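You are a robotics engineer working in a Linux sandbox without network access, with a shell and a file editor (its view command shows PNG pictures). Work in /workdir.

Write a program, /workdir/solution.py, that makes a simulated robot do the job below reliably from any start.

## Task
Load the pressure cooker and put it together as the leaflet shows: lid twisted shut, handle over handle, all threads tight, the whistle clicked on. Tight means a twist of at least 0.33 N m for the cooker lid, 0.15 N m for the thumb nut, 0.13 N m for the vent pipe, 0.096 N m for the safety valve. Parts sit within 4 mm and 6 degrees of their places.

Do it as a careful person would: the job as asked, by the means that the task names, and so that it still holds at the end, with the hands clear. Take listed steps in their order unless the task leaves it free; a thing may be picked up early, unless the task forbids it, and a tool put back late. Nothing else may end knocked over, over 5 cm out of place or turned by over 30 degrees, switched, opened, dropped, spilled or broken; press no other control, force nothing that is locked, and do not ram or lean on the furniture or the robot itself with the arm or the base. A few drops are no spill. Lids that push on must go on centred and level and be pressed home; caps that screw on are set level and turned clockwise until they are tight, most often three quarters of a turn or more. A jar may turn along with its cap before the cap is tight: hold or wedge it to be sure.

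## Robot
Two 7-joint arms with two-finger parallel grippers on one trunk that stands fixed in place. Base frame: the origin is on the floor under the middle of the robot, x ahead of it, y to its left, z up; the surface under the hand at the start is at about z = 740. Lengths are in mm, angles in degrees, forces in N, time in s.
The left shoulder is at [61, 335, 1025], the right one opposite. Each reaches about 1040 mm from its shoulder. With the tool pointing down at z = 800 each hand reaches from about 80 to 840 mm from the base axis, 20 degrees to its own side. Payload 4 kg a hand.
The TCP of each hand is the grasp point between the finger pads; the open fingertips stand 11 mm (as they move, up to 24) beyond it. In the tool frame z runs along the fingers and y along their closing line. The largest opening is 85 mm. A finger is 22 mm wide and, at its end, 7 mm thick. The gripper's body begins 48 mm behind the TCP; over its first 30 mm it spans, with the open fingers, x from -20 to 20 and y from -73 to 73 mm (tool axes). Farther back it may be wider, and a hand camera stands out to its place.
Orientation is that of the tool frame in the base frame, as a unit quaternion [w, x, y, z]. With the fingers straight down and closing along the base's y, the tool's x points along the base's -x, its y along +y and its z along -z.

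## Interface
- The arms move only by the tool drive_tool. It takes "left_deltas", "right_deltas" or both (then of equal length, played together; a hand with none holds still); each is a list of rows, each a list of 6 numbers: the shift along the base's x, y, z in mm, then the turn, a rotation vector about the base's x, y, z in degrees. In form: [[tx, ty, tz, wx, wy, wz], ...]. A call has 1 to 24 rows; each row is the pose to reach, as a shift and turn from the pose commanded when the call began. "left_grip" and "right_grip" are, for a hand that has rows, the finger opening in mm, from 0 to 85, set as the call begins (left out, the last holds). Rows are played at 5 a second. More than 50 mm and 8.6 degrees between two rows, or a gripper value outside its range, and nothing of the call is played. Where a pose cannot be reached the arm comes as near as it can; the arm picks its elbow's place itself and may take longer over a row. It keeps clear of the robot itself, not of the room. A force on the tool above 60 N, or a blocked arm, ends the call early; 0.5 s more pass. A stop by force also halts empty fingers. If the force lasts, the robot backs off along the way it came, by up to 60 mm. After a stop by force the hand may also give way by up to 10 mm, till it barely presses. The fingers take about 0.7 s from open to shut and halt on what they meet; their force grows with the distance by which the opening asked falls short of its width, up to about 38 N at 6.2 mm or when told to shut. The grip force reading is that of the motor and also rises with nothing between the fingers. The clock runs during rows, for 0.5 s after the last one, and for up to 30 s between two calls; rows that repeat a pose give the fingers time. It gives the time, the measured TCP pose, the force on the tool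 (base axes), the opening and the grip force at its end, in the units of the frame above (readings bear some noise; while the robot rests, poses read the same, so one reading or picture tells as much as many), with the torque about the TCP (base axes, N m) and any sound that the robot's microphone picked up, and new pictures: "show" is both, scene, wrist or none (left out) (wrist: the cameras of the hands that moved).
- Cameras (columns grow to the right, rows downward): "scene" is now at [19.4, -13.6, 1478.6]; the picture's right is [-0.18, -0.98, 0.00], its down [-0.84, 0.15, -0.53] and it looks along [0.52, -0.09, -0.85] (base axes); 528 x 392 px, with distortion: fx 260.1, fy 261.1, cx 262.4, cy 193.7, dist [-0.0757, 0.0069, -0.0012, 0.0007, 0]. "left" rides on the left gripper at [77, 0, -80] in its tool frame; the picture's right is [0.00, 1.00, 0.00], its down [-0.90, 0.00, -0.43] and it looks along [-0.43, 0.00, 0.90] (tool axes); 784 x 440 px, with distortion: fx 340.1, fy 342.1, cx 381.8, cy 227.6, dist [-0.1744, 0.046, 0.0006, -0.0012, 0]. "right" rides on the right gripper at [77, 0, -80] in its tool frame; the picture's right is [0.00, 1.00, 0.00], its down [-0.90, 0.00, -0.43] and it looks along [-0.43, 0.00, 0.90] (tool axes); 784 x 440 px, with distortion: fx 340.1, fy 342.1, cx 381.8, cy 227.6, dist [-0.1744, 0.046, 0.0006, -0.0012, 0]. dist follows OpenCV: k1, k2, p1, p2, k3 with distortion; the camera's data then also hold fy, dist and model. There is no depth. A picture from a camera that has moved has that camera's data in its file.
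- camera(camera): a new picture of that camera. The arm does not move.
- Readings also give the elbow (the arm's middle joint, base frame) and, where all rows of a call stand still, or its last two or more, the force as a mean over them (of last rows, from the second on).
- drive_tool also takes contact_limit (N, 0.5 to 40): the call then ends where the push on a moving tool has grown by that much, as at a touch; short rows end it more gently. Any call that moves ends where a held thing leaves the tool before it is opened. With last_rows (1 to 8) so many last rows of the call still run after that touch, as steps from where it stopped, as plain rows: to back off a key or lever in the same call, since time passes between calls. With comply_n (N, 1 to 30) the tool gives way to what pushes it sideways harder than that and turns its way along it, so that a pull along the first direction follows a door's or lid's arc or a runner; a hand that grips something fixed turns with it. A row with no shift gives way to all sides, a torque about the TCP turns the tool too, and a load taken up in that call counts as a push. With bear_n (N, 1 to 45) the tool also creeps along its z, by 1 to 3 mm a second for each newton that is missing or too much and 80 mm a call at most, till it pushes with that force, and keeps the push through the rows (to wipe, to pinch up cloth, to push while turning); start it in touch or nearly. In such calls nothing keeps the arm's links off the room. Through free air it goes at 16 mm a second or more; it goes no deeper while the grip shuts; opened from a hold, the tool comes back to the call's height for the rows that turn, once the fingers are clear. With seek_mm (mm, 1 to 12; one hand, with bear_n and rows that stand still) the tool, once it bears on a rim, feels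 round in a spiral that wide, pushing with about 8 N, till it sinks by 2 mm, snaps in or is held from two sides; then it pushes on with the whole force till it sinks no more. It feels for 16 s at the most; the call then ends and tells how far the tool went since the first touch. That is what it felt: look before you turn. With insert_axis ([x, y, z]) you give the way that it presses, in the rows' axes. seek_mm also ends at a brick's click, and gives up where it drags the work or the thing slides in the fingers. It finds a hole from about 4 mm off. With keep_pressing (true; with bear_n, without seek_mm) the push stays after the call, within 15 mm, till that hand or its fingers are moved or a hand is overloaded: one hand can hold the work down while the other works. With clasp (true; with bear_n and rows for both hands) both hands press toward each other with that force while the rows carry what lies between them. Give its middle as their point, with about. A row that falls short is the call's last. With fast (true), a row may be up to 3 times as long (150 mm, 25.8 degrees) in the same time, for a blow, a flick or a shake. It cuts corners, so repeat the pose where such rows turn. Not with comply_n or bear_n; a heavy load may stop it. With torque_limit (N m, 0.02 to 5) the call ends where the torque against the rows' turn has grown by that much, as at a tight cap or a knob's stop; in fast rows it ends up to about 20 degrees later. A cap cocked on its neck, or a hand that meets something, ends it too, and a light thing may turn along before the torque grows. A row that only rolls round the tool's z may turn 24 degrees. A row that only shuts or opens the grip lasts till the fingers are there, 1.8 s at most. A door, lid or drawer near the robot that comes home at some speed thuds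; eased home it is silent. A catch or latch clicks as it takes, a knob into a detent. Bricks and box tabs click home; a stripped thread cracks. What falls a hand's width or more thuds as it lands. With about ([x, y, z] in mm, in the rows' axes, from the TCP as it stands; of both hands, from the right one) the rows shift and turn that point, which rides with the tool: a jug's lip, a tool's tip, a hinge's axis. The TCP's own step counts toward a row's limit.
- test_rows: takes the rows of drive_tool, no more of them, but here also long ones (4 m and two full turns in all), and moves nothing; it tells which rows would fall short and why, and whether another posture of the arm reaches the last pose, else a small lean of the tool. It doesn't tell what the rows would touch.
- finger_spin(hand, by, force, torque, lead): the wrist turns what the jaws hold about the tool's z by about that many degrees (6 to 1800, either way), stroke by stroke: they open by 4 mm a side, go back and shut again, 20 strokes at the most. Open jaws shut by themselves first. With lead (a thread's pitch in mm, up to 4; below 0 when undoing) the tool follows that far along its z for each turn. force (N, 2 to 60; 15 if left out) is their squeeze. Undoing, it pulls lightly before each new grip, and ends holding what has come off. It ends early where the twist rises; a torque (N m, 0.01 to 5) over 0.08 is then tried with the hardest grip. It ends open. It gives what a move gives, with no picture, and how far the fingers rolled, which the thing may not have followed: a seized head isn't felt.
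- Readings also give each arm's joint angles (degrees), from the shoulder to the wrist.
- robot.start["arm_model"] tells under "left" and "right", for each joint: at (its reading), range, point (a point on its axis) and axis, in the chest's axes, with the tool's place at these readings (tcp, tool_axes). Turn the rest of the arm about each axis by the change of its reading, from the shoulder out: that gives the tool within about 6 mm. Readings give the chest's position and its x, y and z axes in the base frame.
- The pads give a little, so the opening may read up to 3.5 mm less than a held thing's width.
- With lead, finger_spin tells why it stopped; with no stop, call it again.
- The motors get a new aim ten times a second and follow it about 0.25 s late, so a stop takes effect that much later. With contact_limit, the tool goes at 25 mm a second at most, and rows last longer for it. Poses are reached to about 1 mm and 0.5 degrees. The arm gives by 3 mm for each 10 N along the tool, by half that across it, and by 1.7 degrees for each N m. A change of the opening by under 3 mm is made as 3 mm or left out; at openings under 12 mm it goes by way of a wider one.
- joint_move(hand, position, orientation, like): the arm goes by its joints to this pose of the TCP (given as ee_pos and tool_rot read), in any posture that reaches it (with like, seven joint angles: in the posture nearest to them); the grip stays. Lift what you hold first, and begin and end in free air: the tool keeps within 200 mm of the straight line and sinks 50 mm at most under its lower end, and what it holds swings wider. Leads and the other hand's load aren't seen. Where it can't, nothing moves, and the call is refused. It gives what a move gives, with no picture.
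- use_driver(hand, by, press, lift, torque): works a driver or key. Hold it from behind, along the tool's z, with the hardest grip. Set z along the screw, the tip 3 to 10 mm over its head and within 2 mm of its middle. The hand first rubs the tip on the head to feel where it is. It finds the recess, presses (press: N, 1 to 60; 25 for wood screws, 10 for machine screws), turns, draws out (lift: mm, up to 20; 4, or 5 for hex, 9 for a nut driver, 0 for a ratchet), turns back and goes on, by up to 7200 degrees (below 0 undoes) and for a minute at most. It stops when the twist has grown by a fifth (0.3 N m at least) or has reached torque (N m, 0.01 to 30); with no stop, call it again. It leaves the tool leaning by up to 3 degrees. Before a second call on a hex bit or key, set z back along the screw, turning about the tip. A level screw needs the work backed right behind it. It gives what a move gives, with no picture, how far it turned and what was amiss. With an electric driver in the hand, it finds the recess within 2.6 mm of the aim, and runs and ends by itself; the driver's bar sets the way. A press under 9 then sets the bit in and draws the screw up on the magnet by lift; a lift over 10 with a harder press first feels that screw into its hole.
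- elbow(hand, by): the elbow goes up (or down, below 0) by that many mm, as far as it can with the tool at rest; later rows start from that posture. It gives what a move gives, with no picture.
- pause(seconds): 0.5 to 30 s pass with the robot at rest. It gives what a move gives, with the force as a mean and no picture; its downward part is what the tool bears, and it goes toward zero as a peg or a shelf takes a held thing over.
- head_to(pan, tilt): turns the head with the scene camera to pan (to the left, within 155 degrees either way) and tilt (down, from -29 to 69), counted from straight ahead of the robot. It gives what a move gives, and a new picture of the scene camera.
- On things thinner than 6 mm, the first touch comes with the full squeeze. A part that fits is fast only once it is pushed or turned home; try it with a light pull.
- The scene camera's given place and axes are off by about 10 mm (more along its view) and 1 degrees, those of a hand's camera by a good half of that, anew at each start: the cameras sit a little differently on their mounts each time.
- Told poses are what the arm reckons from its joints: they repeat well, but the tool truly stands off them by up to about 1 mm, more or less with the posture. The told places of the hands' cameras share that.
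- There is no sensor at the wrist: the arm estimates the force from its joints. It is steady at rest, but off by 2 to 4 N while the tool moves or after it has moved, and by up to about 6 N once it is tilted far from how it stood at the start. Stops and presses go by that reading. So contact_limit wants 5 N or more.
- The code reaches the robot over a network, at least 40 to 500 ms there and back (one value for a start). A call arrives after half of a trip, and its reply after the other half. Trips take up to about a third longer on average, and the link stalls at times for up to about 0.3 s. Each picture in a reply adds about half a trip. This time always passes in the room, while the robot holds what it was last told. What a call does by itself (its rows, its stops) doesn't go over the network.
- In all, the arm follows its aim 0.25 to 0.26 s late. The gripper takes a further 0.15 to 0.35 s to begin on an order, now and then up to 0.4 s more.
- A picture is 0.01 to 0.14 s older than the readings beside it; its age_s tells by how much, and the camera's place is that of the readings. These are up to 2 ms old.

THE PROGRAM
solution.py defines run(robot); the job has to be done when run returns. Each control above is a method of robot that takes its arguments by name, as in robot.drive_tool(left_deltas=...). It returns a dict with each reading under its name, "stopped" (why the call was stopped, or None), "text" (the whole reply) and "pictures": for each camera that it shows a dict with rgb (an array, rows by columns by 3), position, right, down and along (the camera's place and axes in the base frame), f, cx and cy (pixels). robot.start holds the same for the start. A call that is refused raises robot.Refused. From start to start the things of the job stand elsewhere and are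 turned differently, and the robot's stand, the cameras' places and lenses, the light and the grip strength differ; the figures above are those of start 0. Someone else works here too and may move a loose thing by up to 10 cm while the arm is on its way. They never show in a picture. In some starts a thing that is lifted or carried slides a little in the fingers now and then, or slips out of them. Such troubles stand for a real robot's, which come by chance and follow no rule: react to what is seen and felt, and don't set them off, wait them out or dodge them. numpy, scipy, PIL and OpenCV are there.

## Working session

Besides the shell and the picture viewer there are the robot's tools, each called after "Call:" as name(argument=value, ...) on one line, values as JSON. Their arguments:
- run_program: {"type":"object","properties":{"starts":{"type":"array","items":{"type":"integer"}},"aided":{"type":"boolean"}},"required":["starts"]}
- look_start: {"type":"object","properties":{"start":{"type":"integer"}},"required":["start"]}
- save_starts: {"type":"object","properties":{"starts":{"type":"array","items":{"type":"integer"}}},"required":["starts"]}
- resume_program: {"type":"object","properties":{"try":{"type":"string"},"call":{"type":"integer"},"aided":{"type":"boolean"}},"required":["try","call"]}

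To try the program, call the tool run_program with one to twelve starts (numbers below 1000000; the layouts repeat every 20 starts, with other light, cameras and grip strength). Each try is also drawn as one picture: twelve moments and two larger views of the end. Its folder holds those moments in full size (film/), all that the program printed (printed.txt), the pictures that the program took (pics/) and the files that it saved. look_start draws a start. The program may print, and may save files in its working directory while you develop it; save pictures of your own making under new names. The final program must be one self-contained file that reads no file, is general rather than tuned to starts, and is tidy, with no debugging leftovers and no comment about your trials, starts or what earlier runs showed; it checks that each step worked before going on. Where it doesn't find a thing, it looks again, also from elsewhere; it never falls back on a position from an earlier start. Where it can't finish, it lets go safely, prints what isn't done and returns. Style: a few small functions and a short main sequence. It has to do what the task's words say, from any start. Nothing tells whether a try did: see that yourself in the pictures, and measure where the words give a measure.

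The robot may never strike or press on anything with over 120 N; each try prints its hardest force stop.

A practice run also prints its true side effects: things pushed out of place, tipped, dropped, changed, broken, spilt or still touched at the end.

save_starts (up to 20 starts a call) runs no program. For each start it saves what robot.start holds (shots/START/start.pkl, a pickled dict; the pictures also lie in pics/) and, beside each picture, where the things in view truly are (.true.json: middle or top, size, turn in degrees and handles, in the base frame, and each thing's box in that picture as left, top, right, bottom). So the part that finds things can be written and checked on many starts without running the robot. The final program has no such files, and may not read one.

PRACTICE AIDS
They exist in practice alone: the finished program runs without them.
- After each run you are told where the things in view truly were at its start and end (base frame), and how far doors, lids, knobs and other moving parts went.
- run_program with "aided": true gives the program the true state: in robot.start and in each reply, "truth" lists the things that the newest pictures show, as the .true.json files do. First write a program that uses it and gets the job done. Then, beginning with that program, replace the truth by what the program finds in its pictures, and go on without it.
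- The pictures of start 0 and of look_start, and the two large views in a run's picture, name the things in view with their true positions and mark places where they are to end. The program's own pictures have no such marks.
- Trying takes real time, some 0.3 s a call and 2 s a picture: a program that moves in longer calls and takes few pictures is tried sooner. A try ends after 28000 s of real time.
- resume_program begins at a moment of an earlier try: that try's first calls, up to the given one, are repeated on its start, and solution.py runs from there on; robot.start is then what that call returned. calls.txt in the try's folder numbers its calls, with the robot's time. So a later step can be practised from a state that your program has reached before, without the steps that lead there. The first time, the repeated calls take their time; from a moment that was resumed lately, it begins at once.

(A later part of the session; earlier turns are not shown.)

```bash
cd /workdir; cut -c1-170 runs/026_start51/dev.txt
```

```text
cal left [ 4.   1.5 -7.7] [0.37, 0.07, -0.04] [534.2 -118.5 740.0] y-2.6 t0.0 err [-0.3 -1.3  0. ] 0.4
  locate 20 [534.1 -118.2 740.0] y-2.5 t0.0 err [-0.5 -1.  -0. ] 0.5 met 0.98
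  measure [20, 22] [534.2 -118.4 740.0] y-2.5 t0.0 err [-0.4 -1.2  0. ] 0.5 met 0.97 0.93
  picked #27 w 12.3 held [0.0 -81.0 -141.1] y-53.9 t0.0 yaw 51 j7 80
  locate 32 [472.7 -70.5 740.0] y-0.4 t0.0 err [ 0.1 -0.3 -0. ] 2.6 met 0.83
cal right [ 4.8 -1.9  2.4] [0.11, 0.06, 0.33] [471.7 -69.4 740.0] y-3.2 t0.0 err [-0.8  0.8  0. ] -0.2
== trivet #48 t84
  measure [50, 52] [447.8 -357.3 744.0] y2.4 t0.0 err [-0.2  0.7  0. ] -0.6 met 1.00 0.87
  picked #57 w 3.5 held [0.0 53.5 -29.5] y-135.0 t0.0 yaw 137 j7 -30
  #60 held [-0.3 51.6 -36.3] y-135.0 t1.6 | [452.9 -112.3 903.3] y78.0 t1.8 err [-1.1  1.7 -1.7] -0.0 tt1
  track [60] [471.7 -69.6 740.0] y-3.5 t0.0 err [-0.8  0.6  0. ] -0.5 met 1.00
  #62 held [-0.2 51.3 -35.7] y-135.3 t1.1 | [470.5 -67.5 880.6] y77.7 t0.7 err [-1.5  1.5 -1.4] -0.3 tt1
  track [60, 62] [471.6 -69.7 740.0] y-3.6 t0.0 err [-1.   0.5  0. ] -0.6 met 1.00 0.99
  lower #68 False [472.3 -70.7 759.1] y77.7 t21.0 [0.8 0.4 0.4]
  track [73] [471.3 -69.3 740.0] y-3.3 t0.0 err [-1.3  0.9  0. ] -0.3 met 1.00
  inspect [0.5 -0.1 -0.8] y-8.6 t1.6 | [471.8 -69.4 743.2] y-11.9 t1.6 err [-1.2  1.6 -0.8] 0.1
== dal pan #73 t123
  measure [75, 77] [608.5 -377.4 744.0] y0.0 t0.0 err [-0.5  0.6  0. ] met 1.00 0.98
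  picked #82 w 4.4 held [0.0 53.5 -54.5] y-180.0 t0.0 yaw -180 j7 4
  #85 held [-0.1 52.7 -54.3] y179.5 t0.5 | [453.2 -115.0 910.3] y32.4 t0.4 err [-0.8  1.   0.3] tt1
  track [85] [471.9 -69.8 740.0] y-3.4 t0.0 err [-0.7  0.4  0. ] -0.4 met 0.99
  #87 held [-0.0 52.6 -54.5] y179.5 t0.5 | [471.4 -68.9 880.2] y32.4 t0.1 err [-0.6  1.1  0.2] tt1
  track [85, 87] [471.8 -69.7 740.0] y-3.4 t0.0 err [-0.7  0.5  0. ] -0.4 met 0.99 0.98
  lower #93 False [473.5 -70.0 766.2] y32.7 t12.6 [-1.   1.2  0.2]
  track [101] [471.4 -69.2 740.0] y-3.3 t0.0 err [-1.2  1.   0. ] -0.3 met 0.99
  inspect [1.5 -1.3 -0.7] y0.0 t0.6 | [472.8 -70.6 755.3] y-3.3 t0.6 err [-1.2  1.4 -0.7]
== rice pan #101 t164
  measure [103, 105] [460.8 -514.6 744.0] y-0.0 t0.0 err [-0.2  1.4 -0. ] met 0.99 0.94
  picked #110 w 4.4 held [-0.0 53.5 -54.0] y-165.0 t0.0 yaw 165 j7 10
  #113 held [0.3 51.7 -59.1] y-165.2 t2.6 | [453.0 -113.6 904.6] y48.1 t3.0 err [-2.   0.4 -0.4] tt2
  track [113] [471.7 -69.7 740.0] y-3.4 t0.0 err [-0.9  0.5  0. ] -0.4 met 0.99
  #115 held [0.2 51.4 -59.5] y-164.9 t3.2 | [472.0 -68.9 879.2] y48.2 t1.0 err [-1.   0.1 -0.8] tt1
  track [113, 115] [471.6 -69.7 740.0] y-3.4 t0.0 err [-0.9  0.5  0. ] -0.4 met 0.99 0.97
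  lower #121 True [471.5 -69.6 795.1] y48.2 t2.1 [ 0.7  0.4 -1. ]
  track [126] [471.5 -69.3 740.0] y-3.3 t0.0 err [-1.1  0.9  0. ] -0.3 met 1.00
  inspect [0.5 -0.2 -1.8] y-0.0 t0.4 | [472.0 -69.6 792.2] y-3.3 t0.4 err [-2.   0.4 -1.8]
== cover #127 t203
  measure [129, 131] [453.2 165.2 744.0] y0.0 t0.0 err [0.2 0.2 0. ] met 0.84 0.97
  picked #136 w 22.0 held [0.0 -0.0 -36.1] y-150.0 t0.0 yaw 150 j7 22
  #139 held [-0.7 -0.0 -35.1] y-150.0 t0.4 | [426.7 -67.9 915.8] y-14.8 t0.1 err [-0.3 -0.9  0.8]
  track [139] [472.7 -70.3 740.0] y-3.0 t0.0 err [ 0.1 -0.1  0. ] -0.0 met 0.98
  #141 held [-0.8 -0.1 -35.1] y-150.0 t0.2 | [473.8 -70.9 879.5] y-14.9 t0.4 err [-0.2  0.1  1.5]
  lower #145 True [472.8 -70.1 832.7] y-14.9 t0.2 [-0.9  1.4 -1. ]
  track [149] [472.6 -70.3 740.0] y-3.1 t0.0 err [ 0.  -0.1  0. ] -0.1 met 0.99
  inspect [0.3 -0.3 1.3] y0.0 t1.0 | [472.9 -70.7 833.4] y-3.1 t1.0 err [-0.1 -0.7  1.4]
== gasket #150 t236
  measure [152, 154] [608.4 -377.4 752.0] y0.1 t0.0 err [-0.6  0.6  0. ] met 0.97 0.98
  picked #159 w 8.8 held [0.0 82.6 -23.6] y135.0 t0.0 yaw -135 j7 36
  #162 held [-0.3 82.0 -22.3] y135.2 t0.5 | [480.6 -149.0 916.1] y-12.1 t0.3 err [-0.4  1.   1.1]
  track [162] [471.7 -69.3 740.0] y-3.4 t0.0 err [-0.9  0.9  0. ] -0.4 met 0.98
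  #164 held [-0.1 81.6 -22.4] y135.1 t0.6 | [470.7 -69.2 879.3] y-12.3 t0.3 err [-1.3  0.8  1.3]
  lower #166 True [471.4 -69.1 871.4] y-12.3 t0.2 [ 1.   1.4 -0.5]
  track [170] [471.1 -68.6 740.0] y-3.5 t0.0 err [-1.4  1.6  0. ] -0.5 met 0.82
  inspect [-0.3 0.4 1.4] y-0.0 t2.3 | [470.9 -68.1 866.5] y-3.5 t2.3 err [-1.1  0.9  1.5]
== lid #171 t266
  locate 173 [472.5 -69.3 740.0] y-3.5 t0.0 err [-0.1  0.9  0. ] -0.5 met 0.73
  measure [175, 177] [602.6 301.2 744.0] y-88.5 t0.0 err [ 0.3 -0.8  0. ] -0.5 met 0.85 0.86
  picked #181 w 28.8 held [0.0 -0.0 -52.2] y135.0 t0.0 yaw 137 j7 46
  #185 held [1.0 0.2 -51.6] y134.9 t0.5 | [471.9 -70.5 883.1] y42.3 t0.2 err [ 0.1 -0.2  1.1] -0.7
  handle check [ 1.3 -0.4  0. ] 0.9705882352941176
  lower #189 True [472.6 -69.4 858.4] y42.3 t0.4 [-1.5  0.2 -1.4]
  locate 193 [472.3 -69.0 856.7] y42.3 t0.0 err [-0.5  0.3 -1.3] -0.7 met 0.80
  torque 0.9907816451763088
  locate 201 [475.6 -67.3 856.7] y-7.9 t0.0 err [ 0.4 -0.8 -0.3] 0.1 met 0.83
shut -3.17500308701538 -8.429481811916112 -7.895469996408177 [('pressure cooker', -98.0), ('cooker lid', -98.0), ('cooker pans tray', -87.0)]
== handle #201 t321
  measure [203, 205] [659.1 104.7 752.0] y-2.3 t0.0 err [ 0.1 -0.7  0. ] -0.3 met 1.00 0.98
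  picked #210 w 27.9 held [12.0 -0.0 -24.8] y-180.0 t0.0 yaw 178 j7 -12
  #213 held [11.6 0.2 -25.0] y179.9 t0.4 | [491.9 -126.0 957.7] y-7.8 t0.4 err [-0.2 -0.7 -0.3] 0.2
  track [213] [475.6 -66.8 856.7] y-7.9 t0.0 err [ 0.5 -0.3 -0.3] 0.1 met 0.71
  #215 held [11.6 0.5 -24.6] y179.9 t0.3 | [578.4 -81.6 916.1] y-7.9 t0.4 err [-0.7 -0.3 -0.9] 0.1 tt1
  lower #219 True [578.9 -80.8 888.2] y-7.9 t0.1 [-0.3 -0.3  0.7]
  slip (0, 0) gap 0.8 [-0.3 -0.3  0.7] [-0.3 -0.4  0.8]
  track [223] [475.7 -67.2 856.7] y-7.4 t0.0 err [ 0.5 -0.7 -0.3] 0.6 met 0.77
  inspect [0.9 0.2 -0.0] y-0.3 t0.0 | [579.7 -80.5 887.4] y-7.8 t0.0 err [ 0.6 -0.2 -0.6] 0.2
== thumb nut #223 t355
  measure [225, 227] [469.8 313.7 744.0] y-0.0 t0.0 err [-0.2 -0.3 -0. ] met 0.79 0.79
  picked #232 w 24.9 held [-0.0 -0.0 -26.0] y180.0 t0.0 yaw -180 j7 13
  #235 held [1.9 -0.1 -26.0] y180.0 t0.0 | [529.5 -72.6 938.9] y-97.5 t0.4 err [ 0.5  0.4 -0.1]
  track [235] [475.3 -67.4 856.7] y-7.3 t0.0 err [ 0.1 -0.9 -0.3] 0.7 met 0.69
  #237 held [2.0 -0.3 -26.0] y179.3 t0.0 | [528.7 -74.4 913.4] y-98.1 t0.4 err [ 0.7  0.6 -0.6]
  track [235, 237] [475.3 -67.3 856.7] y-7.3 t0.0 err [ 0.2 -0.8 -0.3] 0.7 met 0.70 0.72
  lower #241 True [529.3 -73.6 906.3] y-98.1 t0.4 [-0.8  0.7  0.7]
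  slip (0, 0) gap 6.6 [-0.8  0.7  0.7] [ 0.8 -0.3  6.6]
  spin [1800, 10, 0.06] 840.0  [528.6 -74.2 929.8] y-37.1 t0.8 [-39.  160.6]
  spin [1800, 10, 0.06] 720.0  [528.8 -74.0 927.4] y-36.8 t0.4 [-40.4 159.9]
  spin [1800, 10, 0.06] 579.0 t rose to the torque asked for [528.7 -74.2 925.4] y138.3 t0.6 [-4.3 -0.4]
  spin [12, 60, 0.2] 12.0  [528.6 -74.0 925.5] y126.5 t0.8 [-6.9 10.3]
  spin [12, 60, 0.2] 1.0 t rose to the torque asked for [528.4 -73.7 925.6] y118.4 t0.5 [-8.7 17.5]
  track [251] [475.4 -67.6 856.7] y-7.6 t0.0 err [ 0.2 -1.1 -0.3] 0.4 met 0.78
  inspect [0.3 0.3 -0.0] y-0.0 t0.0 | [529.3 -74.5 899.7] y-7.6 t0.0 err [ 0.3 -0.5 -1.3]
  after [('pressure cooker', -98.0), ('cooker lid', -98.0), ('cooker pans tray', -87.0)]
== thumb nut #251 t619
  !measure #255: the thumb nut is not where it was
  !pick #255: the thumb nut is not where it was
  locate 258 [475.6 -67.4 856.7] y-7.6 t0.0 err [ 0.4 -1.  -0.3] 0.4 met 0.79
  spot 260 thumb nut 15 None
  spot 260 thumb nut 140 [481.2 298.7 744.0] y-0.0 t0.0 err [ 0.2 -0.3 -0. ]
  measure [262, 264] [480.9 298.8 744.0] y-0.0 t0.0 err [-0.1 -0.2  0. ] met 0.79 0.79
  picked #269 w 23.1 held [0.0 0.0 -26.5] y-165.0 t0.0 yaw 165 j7 11
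  #272 held [-0.8 -0.1 -26.5] y-165.0 t0.0 | [578.8 -82.3 940.0] y-82.5 t0.3 err [-0.2 -0.3 -1. ] tt2
  track [272] [474.8 -67.5 856.7] y-7.5 t0.0 err [-0.4 -1.  -0.3] 0.5 met 0.71
  #274 held [-0.8 -0.2 -26.5] y-164.9 t0.0 | [578.4 -81.2 913.7] y-82.4 t0.3 err [ 0.4 -0.2 -0.3] tt2
  track [272, 274] [474.6 -67.5 856.7] y-7.4 t0.0 err [-0.5 -1.  -0.3] 0.6 met 0.71 0.67
  lower #278 True [577.8 -79.6 907.2] y-82.4 t0.3 [-0.2  0.8  0.5]
  slip (0, 0) gap 7.5 [-0.2  0.8  0.5] [ 1.2 -0.   7.5]
  spin [1800, 10, 0.06] 830.0  [577.8 -80.9 930.7] y-27.9 t0.6 [-30.9 159.5]
  spin [1800, 10, 0.06] 900.0  [578.3 -80.7 928.9] y-27.8 t0.8 [-30.9 159.2]
  spin [1800, 10, 0.06] 424.0 t rose to the torque asked for [577.6 -81.1 928.7] y143.7 t0.9 [-1.5 -3. ]
  spin [12, 60, 0.2] 12.0  [577.5 -81.0 928.7] y131.8 t0.9 [-3.7  8.4]
  spin [12, 60, 0.2] 1.0 t rose to the torque asked for [577.6 -81.2 928.9] y121.3 t0.7 [-5.6 18.2]
  track [288] [474.9 -67.2 856.7] y-7.4 t0.0 err [-0.3 -0.7 -0.3] 0.6 met 0.77
  inspect [0.7 -0.3 -0.0] y0.0 t0.0 | [578.7 -81.1 899.7] y-7.4 t0.0 err [ 0.7 -0.1 -1.3]
  after [('pressure cooker', -98.0), ('cooker lid', -98.0), ('cooker pans tray', -87.0)]
== washer #288 t872
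  measure [290, 292] [416.9 315.2 752.0] y0.0 t0.0 err [-0.1  0.2 -0. ] met 1.00 1.00
  picked #297 w 24.9 held [-0.0 -0.0 -22.1] y-90.0 t0.0 yaw 90 j7 70
  #300 held [0.6 -0.0 -22.1] y-90.0 t0.0 | [475.0 -66.4 937.6] y-7.5 t0.3 err [ 0.  -0.4 -0.4]
  track [300] [474.8 -67.4 856.7] y-7.4 t0.0 err [-0.3 -0.9 -0.3] 0.6 met 0.74
  #302 held [0.5 -0.1 -22.1] y-90.1 t0.0 | [474.6 -67.4 911.1] y-7.6 t0.1 err [-0.4 -0.4  0.1]
  track [300, 302] [474.9 -67.4 856.8] y-7.3 t0.0 err [-0.3 -0.9 -0.2] 0.7 met 0.73 0.69
  lower #306 True [475.2 -67.5 907.8] y-7.6 t0.1 [-0.6  0.7  0.3]
  slip (0, 0) gap 12.0 [-0.6  0.7  0.3] [-0.  -0.3 12. ]
  lower #311 True [474.3 -66.2 897.7] y-7.2 t0.1 [-0.7  1.   0.8]
  slip (0.8, 0) gap 1.9 [-0.7  1.   0.8] [1.1 0.7 1.9]
  track [315] [474.7 -67.5 856.8] y-7.5 t0.0 err [-0.5 -1.  -0.2] 0.5 met 0.75
  inspect [-0.7 0.8 -0.0] y-0.0 t0.0 | [474.1 -66.7 895.8] y-7.5 t0.0 err [ 0.1 -0.7 -0.2]
== washer #315 t910
  measure [317, 319] [415.5 367.0 752.0] y0.0 t0.0 err [0.5 0.  0. ] met 0.86 0.89
  picked #324 w 24.9 held [0.0 0.0 -21.9] y90.0 t0.0 yaw -90 j7 -62
  #328 held [-1.1 -0.0 -21.9] y90.0 t0.0 | [444.8 -28.2 928.6] y172.6 t0.4 err [-0.2 -0.2 -0.4]
  track [328] [475.1 -67.5 856.8] y-7.4 t0.0 err [-0.1 -1.  -0.2] 0.6 met 0.69
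  #330 held [-1.0 -0.2 -21.9] y90.3 t0.0 | [445.4 -27.1 902.5] y172.9 t0.4 err [-0.6 -0.1 -0.5]
  track [328, 330] [475.1 -67.6 856.8] y-7.4 t0.0 err [-0.1 -1.1 -0.2] 0.6 met 0.69 0.71
  lower #334 True [444.3 -28.2 899.1] y172.9 t0.4 [-0.4  1.1 -0.3]
  slip (0, 0) gap 13.8 [-0.4  1.1 -0.3] [-0.3  0.3 13.8]
  lower #339 True [444.1 -26.7 899.1] y172.9 t0.1 [-0.4  1.2  0.1]
  slip (0.8, 0) gap 13.8 [-0.4  1.2  0.1] [ 1.3  0.7 13.8]
  lower #344 True [445.3 -28.3 898.8] y172.9 t0.1 [-0.6  1.8  0.9]
  slip (-0.8, 0) gap 13.5 [-0.6  1.8  0.9] [-0.2 -0.7 13.5]
  lower #349 True [443.6 -28.3 899.1] y172.9 t0.1 [0.2 1.3 0.8]
  slip (0, 0.7) gap 13.8 [0.2 1.3 0.8] [-0.4  1.  13.8]
  lower #354 True [445.2 -28.6 898.9] y172.9 t0.5 [0.  1.  0.2]
  slip (0, -0.7) gap 13.6 [0.  1.  0.2] [-0.3 -0.8 13.6]
  lower #359 True [446.1 -26.7 886.2] y172.9 t0.3 [0.  0.7 1.3]
  slip (1.6, 0) gap 0.9 [0.  0.7 1.3] [ 1.5 -1.2  0.9]
  track [363] [475.0 -67.5 856.8] y-7.5 t0.0 err [-0.2 -1.1 -0.2] 0.5 met 0.73
  inspect [0.8 1.6 0.0] y0.0 t0.0 | [445.6 -26.5 885.3] y-7.5 t0.0 err [ 0.6 -0.5 -0.7]
== safety valve #363 t973
  measure [365, 367] [466.0 254.2 744.0] y-14.9 t0.0 err [ 0.  -0.8 -0. ] 0.1 met 0.97 1.00
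  picked #372 w 20.0 held [0.0 -0.0 -26.7] y180.0 t0.0 yaw 165 j7 4
  #375 held [-0.2 -0.1 -26.7] y179.8 t0.0 | [443.4 -27.8 928.3] y-97.8 t0.2 err [ 0.4 -0.8  0.3] -0.8
  track [375] [474.9 -67.5 856.8] y-7.5 t0.0 err [-0.3 -1.  -0.2] 0.5 met 0.67
  #377 held [-0.1 -0.2 -26.7] y179.7 t0.0 | [442.7 -26.9 902.3] y-97.9 t0.2 err [-0.3 -0.9 -0.7] -0.9
  track [375, 377] [474.9 -67.5 856.8] y-7.5 t0.1 err [-0.3 -1.  -0.2] 0.5 met 0.68 0.70
  lower #381 True [444.1 -28.1 898.6] y-97.9 t0.2 [-0.4  2.1  0. ]
  slip (0, 0) gap 10.3 [-0.4  2.1  0. ] [-0.3  0.3 10.3]
  lower #385 True [444.1 -27.2 898.8] y-97.9 t0.2 [-0.6  1.  -0.5]
  slip (0.8, 0) gap 10.5 [-0.6  1.  -0.5] [ 0.6  0.4 10.5]
  lower #390 True [444.8 -29.2 898.6] y-97.9 t0.3 [-0.9  1.1 -0.3]
  slip (-0.8, 0) gap 10.3 [-0.9  1.1 -0.3] [-1.1 -0.4 10.3]
  lower #395 True [443.6 -27.4 898.7] y-97.9 t0.3 [-0.8  0.5 -0.2]
  slip (0, 0.7) gap 10.4 [-0.8  0.5 -0.2] [ 0.4  0.8 10.4]
  lower #400 True [445.5 -27.3 892.5] y-97.4 t0.3 [0.  0.9 0.4]
  slip (0, -0.7) gap 4.2 [0.  0.9 0.4] [ 0.9 -0.9  4.2]
  spin [1800, 10, 0.06] 860.0  [445.3 -26.7 916.3] y-57.1 t1.1 [-56.9 164.9]
  spin [1800, 10, 0.06] 193.0 t rose to the torque asked for [445.3 -26.8 915.8] y101.4 t1.0 [-17.9  27.4]
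  spin [12, 60, 0.14] 1.0 t rose to the torque asked for [445.3 -26.6 915.9] y92.3 t1.0 [-20.3  35.5]
  track [408] [474.5 -67.0 856.8] y-7.0 t0.1 err [ 0.3 -0.2 -0.2] -0.0 met 0.73
  inspect [1.5 1.0 0.0] y-16.4 t0.0 | [445.3 -26.8 888.3] y-23.4 t0.1 err [ 0.3  0.2 -0.7] 5.6
  after [('pressure cooker', -98.0), ('cooker lid', -97.0), ('cooker pans tray', -87.0)]
== vent pipe #409 t1150
  measure [411, 413] [667.0 -532.9 744.0] y2.8 t0.0 err [ 0.   1.1 -0. ] -0.2 met 0.77 0.76
  picked #418 w 20.0 held [0.0 -0.0 -25.8] y-180.0 t0.0 yaw -177 j7 23
  #422 held [-0.3 -0.8 -25.8] y-170.6 t0.0 | [473.4 -66.5 939.5] y92.5 t0.3 err [-0.6  0.5 -0.5] 9.5
  track [422] [473.3 -66.1 856.8] y-7.3 t0.1 err [-0.8  0.7 -0.2] -0.3 met 0.68
  #424 held [-0.3 -0.8 -25.8] y-171.4 t0.0 | [472.8 -66.4 913.3] y91.2 t0.2 err [-1.2  0.6  0.3] 9.2
  track [422, 424] [473.2 -66.2 856.8] y-7.4 t0.1 err [-0.9  0.6 -0.2] -0.4 met 0.66 0.61
  lower #428 True [472.9 -66.4 903.0] y91.2 t0.3 [ 0.  -0.1 -0.3]
  slip (0, 0) gap 4.2 [ 0.  -0.1 -0.3] [ 0.2 -0.2  4.2]
  spin [1800, 10, 0.06] 980.0  [474.4 -66.8 924.5] y2.5 t0.7 [  65.9 -175.4]
  spin [1800, 10, 0.06] 71.0 t rose to the torque asked for [473.9 -66.6 923.8] y89.9 t0.5 [  39.7 -102.5]
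  spin [12, 60, 0.18] 1.0 t rose to the torque asked for [473.9 -66.6 923.8] y84.9 t0.5 [  40.8 -106.9]
  track [437] [473.1 -66.5 856.8] y-7.4 t0.1 err [-1.   0.3 -0.2] -0.4 met 0.73
  inspect [-0.8 0.3 -0.0] y29.1 t0.0 | [472.4 -66.1 898.8] y21.8 t0.1 err [-1.6  0.9 -0.2] -3.2
  after [('pressure cooker', -98.0), ('cooker lid', -97.0), ('cooker lid tray', -88.0)]
== whistle #437 t1301
  measure [439, 441] [591.9 -535.9 744.0] y0.0 t0.0 err [-0.1  1.1  0. ] met 0.83 0.92
  picked #446 w 25.3 held [-0.0 0.0 -31.4] y-165.0 t0.0 yaw 165 j7 5
  #449 held [-1.2 -0.3 -31.4] y-165.0 t0.0 | [472.7 -65.8 962.5] y97.7 t0.2 err [-0.3  1.2  0.5]
  track [449] [473.3 -66.4 856.8] y-7.4 t0.1 err [-0.8  0.4 -0.2] -0.4 met 0.65
  #451 held [-1.2 -0.4 -31.4] y-164.6 t0.0 | [472.8 -67.2 937.0] y98.0 t0.2 err [-0.2  0.8 -0. ]
  track [449, 451] [473.4 -66.5 856.8] y-7.4 t0.0 err [-0.7  0.3 -0.2] -0.4 met 0.69 0.68
  lower #455 True [473.6 -66.0 915.8] y98.0 t0.2 [ 0.4 -0.9  0. ]
  slip (0, 0) gap 1.7 [ 0.4 -0.9  0. ] [-0.5  0.   1.7]
  push [473.8 -67.2 947.1] y-97.4 t0.2 [ 0.  -1.3  3.3]
  push [473.9 -67.2 947.1] y-97.4 t0.2 [-0.7 -2.   6.8]
  push [473.9 -67.1 947.0] y-97.4 t0.3 [-1.3 -2.6 10.2]
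  push [474.0 -67.0 946.8] y-97.4 t0.4 [-2.  -3.2 13.8]
  push [474.0 -66.9 946.7] y-97.4 t0.4 [-2.4 -3.5 15.4]
  #461 drive_tool: heard: snap
  push [473.6 -67.2 945.7] y-97.4 t0.4 [-4.  -3.6 17.7]
  track [465] [473.4 -66.1 856.8] y-7.4 t0.0 err [-0.8  0.7 -0.2] -0.4 met 0.73
  inspect [-0.1 0.0 -0.0] y-0.0 t0.0 | [473.3 -66.1 914.1] y-7.4 t0.0 err [-0.7  0.9  0.1]
clock 1344.6
```

```bash
cd /workdir; for r in runs/02[0-6]_*; do echo "$r $(sed -n '/== dal/,/== cover/p' $r/dev.txt | grep -E 'lower|inspect' | cut -c1-125 | sed 's/  */ /g' | tr '\n' '~' | sed 's/~/\n     /g')"; done | grep -v '^ *$' | head -90; ls runs/026_start51 | grep -v pkl
```

```text
runs/020_start21 
runs/020_start22 
runs/020_start27 
runs/020_start30 
runs/020_start31 
runs/020_start34 
runs/021_start0 
runs/021_start13 
runs/021_start18  lower #82 True [472.8 -21.2 768.5] y22.3 t12.9 [ 0. 0.1 -1.3]
      inspect [0.4 -2.2 -0.3] y0.0 t0.6 | [472.5 -21.7 755.7] y24.7 t0.7 err [ 0.5 0.3 -0.3]
      lower #110 True [472.4 -21.5 793.5] y37.4 t2.0 [-0.3 1. -1.3]
      inspect [-0.2 -3.9 -0.8] y0.0 t0.2 | [472.8 -23.4 793.3] y27.1 t0.2 err [-0.2 -0.4 -0.7]
runs/021_start5  lower #81 True [432.7 2.9 767.3] y27.8 t13.2 [0.3 2.3 2.7]
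      inspect [2.2 -1.1 -0.7] y0.0 t0.4 | [432.7 3.2 755.4] y-0.4 t0.4 err [-0.3 0.2 -0.6]
      lower #108 True [433.3 3.6 794.1] y42.3 t2.0 [ 0.2 -1.9 0.5]
      inspect [2.5 -2.7 -1.1] y0.0 t0.3 | [432.7 1.3 793.0] y-0.5 t0.3 err [-0.3 0.3 -1. ]
runs/022_start0  lower #79 True [414.2 -91.4 766.9] y35.6 t12.5 [ 1. -0.7 0.7]
      inspect [1.8 -2.0 -0.5] y0.0 t0.8 | [414.3 -92.3 755.5] y1.9 t0.8 err [ 1.3 -0.3 -0.5]
      lower #107 False [414.2 -90.9 794.3] y49.9 t2.3 [-1.3 0.2 1.3]
      inspect [2.4 -2.5 -1.3] y0.0 t0.5 | [414.6 -92.7 792.8] y1.9 t0.5 err [ 0.6 0.3 -1.2]
runs/022_start13  lower #78 True [471.4 18.2 767.8] y25.7 t12.8 [-1.4 -2.4 -1.9]
      inspect [1.4 -2.4 -0.2] y-0.0 t0.5 | [470.8 17.1 755.9] y-9.8 t0.5 err [-0.2 -0.9 -0.1]
      lower #106 False [471.1 18.6 794.2] y40.9 t2.1 [ 0.9 -0.8 0.4]
      inspect [1.4 -1.6 -0.4] y0.0 t1.2 | [470.6 18.1 793.7] y-9.9 t1.2 err [-0.4 0.1 -0.3]
runs/022_start18  lower #77 False [473.1 -21.5 766.1] y21.9 t12.3 [-0.7 2.2 2.6]
      inspect [0.8 -2.2 -0.2] y-0.0 t0.5 | [472.7 -21.7 755.8] y12.5 t0.5 err [ 0.7 0.3 -0.2]
      lower #105 True [472.0 -22.2 795.0] y38.3 t1.9 [-0.1 1.4 -1.4]
      inspect [-0.0 -1.7 -1.1] y0.0 t1.1 | [471.4 -21.7 792.9] y12.5 t1.0 err [-0.6 0.3 -1.1]
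runs/022_start5  lower #77 True [431.8 2.1 768.2] y27.3 t12.9 [ 0.2 -2.9 0.8]
      inspect [1.5 -1.8 -0.7] y0.0 t1.0 | [431.9 2.4 755.3] y-0.4 t1.0 err [-0.1 0.4 -0.7]
      lower #105 False [432.8 3.2 793.8] y43.6 t1.9 [-0.6 -0.3 0.4]
      inspect [1.9 -2.4 -0.8] y0.0 t1.1 | [432.0 1.8 793.2] y-0.4 t1.1 err [-1. 0.8 -0.8]
runs/023_start18 
runs/024_start18 
runs/025_start38  lower #77 False [472.9 -21.0 766.4] y22.5 t12.4 [2.4 1.7 2. ]
      inspect [1.3 -2.1 0.1] y-0.0 t0.6 | [473.3 -23.2 756.1] y12.6 t0.6 err [ 0.3 -1.2 0.1]
      lower #105 True [472.1 -20.2 795.8] y37.0 t1.9 [ 1.1 -0.1 -2.6]
      inspect [0.5 -0.9 -1.2] y0.0 t1.0 | [471.5 -20.9 792.9] y12.5 t1.0 err [-0.5 0.1 -1.1]
runs/025_start40  lower #79 False [414.0 -91.4 766.6] y35.5 t12.3 [-1.2 1.7 1.4]
      inspect [0.4 -0.2 -0.2] y-0.0 t0.5 | [412.2 -90.6 755.9] y1.7 t0.5 err [ 0.2 0.4 -0.1]
      lower #105 True [412.0 -89.7 796.7] y49.4 t1.5 [-0.1 0.9 -1.9]
      inspect [0.7 1.9 0.4] y0.0 t2.7 | [412.4 -88.5 794.4] y1.6 t2.7 err [ 0.4 0.5 -2.6] tt3
runs/025_start45  lower #79 False [432.2 3.3 765.7] y27.9 t12.3 [1.1 0.7 4.8]
      inspect [2.2 -0.9 0.0] y-0.0 t0.7 | [432.6 3.4 756.0] y-0.4 t0.7 err [-0.4 0.4 0. ]
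      lower #107 True [431.9 4.0 795.4] y43.3 t1.8 [-0.8 0. 0.2]
      inspect [0.9 -1.2 -0.6] y0.0 t1.1 | [431.0 3.2 793.5] y-0.5 t1.1 err [-1. 1.2 -0.5]
runs/025_start47  lower #93 False [489.3 -60.7 766.2] y33.7 t12.4 [-1.1 1.3 1.7]
      inspect [1.6 -2.3 -0.9] y0.0 t0.2 | [488.8 -61.9 755.2] y-5.1 t0.2 err [-0.2 0.1 -0.8]
      lower #121 True [487.6 -59.7 796.8] y48.1 t2.0 [-1.6 -0.4 -1.1]
      inspect [0.3 -1.1 -1.4] y0.0 t0.7 | [487.3 -60.6 792.6] y-5.2 t0.6 err [-0.7 0.4 -1.4]
runs/025_start51  lower #93 True [477.7 -76.3 768.1] y31.9 t12.4 [ 0.5 -0.4 -2.3]
      inspect [1.2 -2.4 -0.9] y-0.0 t0.5 | [477.7 -77.5 755.1] y-3.2 t0.5 err [-1.3 0.5 -0.9]
      lower #119 False [476.7 -76.0 794.2] y46.8 t1.9 [ 1.5 0. -0.3]
      inspect [0.5 -2.7 -1.5] y0.0 t0.5 | [476.6 -77.4 792.5] y-3.3 t0.5 err [-1.4 0.6 -1.5]
runs/025_start54  lower #92 False [562.6 101.7 765.6] y25.8 t12.6 [-0.3 -0.6 3.6]
      inspect [1.3 -0.5 -0.9] y-0.0 t1.0 | [562.5 101.9 755.1] y-10.7 t1.0 err [-0.5 0.9 -0.9]
      lower #120 True [561.9 102.4 797.4] y26.5 t1.8 [ 0.8 -0.4 2.2]
      inspect [-2.2 -0.7 0.5] y0.0 t3.1 | [559.1 102.5 794.5] y-10.8 t3.1 err [-1.9 0.5 -2.5] tt3
runs/026_start38  lower #79 False [472.0 -20.6 767.1] y21.8 t12.5 [1.7 1.2 2.2]
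      inspect [0.9 -2.4 -0.3] y-0.0 t0.6 | [472.9 -23.0 755.7] y12.6 t0.6 err [ 0.9 -1. -0.3]
      lower #107 False [472.6 -20.8 794.5] y37.6 t1.7 [ 0.4 -0.2 0.1]
      inspect [0.8 -2.2 -0.9] y-0.0 t0.9 | [472.3 -22.1 793.1] y12.2 t0.9 err [ 0.3 -0.1 -0.9]
runs/026_start40  lower #82 False [413.2 -91.7 766.3] y35.4 t12.1 [-1.8 1.4 2.8]
      inspect [0.8 -0.1 0.4] y0.0 t0.4 | [412.6 -90.9 756.4] y1.8 t0.4 err [0.6 0.1 0.4]
      lower #110 True [411.2 -90.1 797.5] y49.4 t1.5 [-0.3 0.8 -1.4]
      inspect [-0.4 2.6 1.4] y0.0 t3.0 | [411.3 -87.9 795.5] y1.8 t3.0 err [ 0.3 1.1 -1.5] tt2
runs/026_start47  lower #91 False [484.7 -55.1 766.5] y33.7 t12.5 [-1.8 0.8 2.4]
      inspect [1.6 -2.0 -0.7] y0.0 t0.4 | [484.4 -56.7 755.3] y-4.7 t0.4 err [-0.6 0.3 -0.7]
      lower #119 True [484.3 -55.0 795.9] y48.9 t2.1 [ 0.6 -0.3 -1.3]
      inspect [0.5 -1.0 -1.3] y-0.0 t0.4 | [483.0 -55.6 792.7] y-4.7 t0.4 err [-1. 0.4 -1.3]
runs/026_start51  lower #93 False [473.5 -70.0 766.2] y32.7 t12.6 [-1. 1.2 0.2]
      inspect [1.5 -1.3 -0.7] y0.0 t0.6 | [472.8 -70.6 755.3] y-3.3 t0.6 err [-1.2 1.4 -0.7]
      lower #121 True [471.5 -69.6 795.1] y48.2 t2.1 [ 0.7 0.4 -1. ]
      inspect [0.5 -0.2 -1.8] y-0.0 t0.4 | [472.0 -69.6 792.2] y-3.3 t0.4 err [-2. 0.4 -1.8]
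calls.txt
dev.txt
film
film.png
log.txt
pics
printed.txt
solution.py
```

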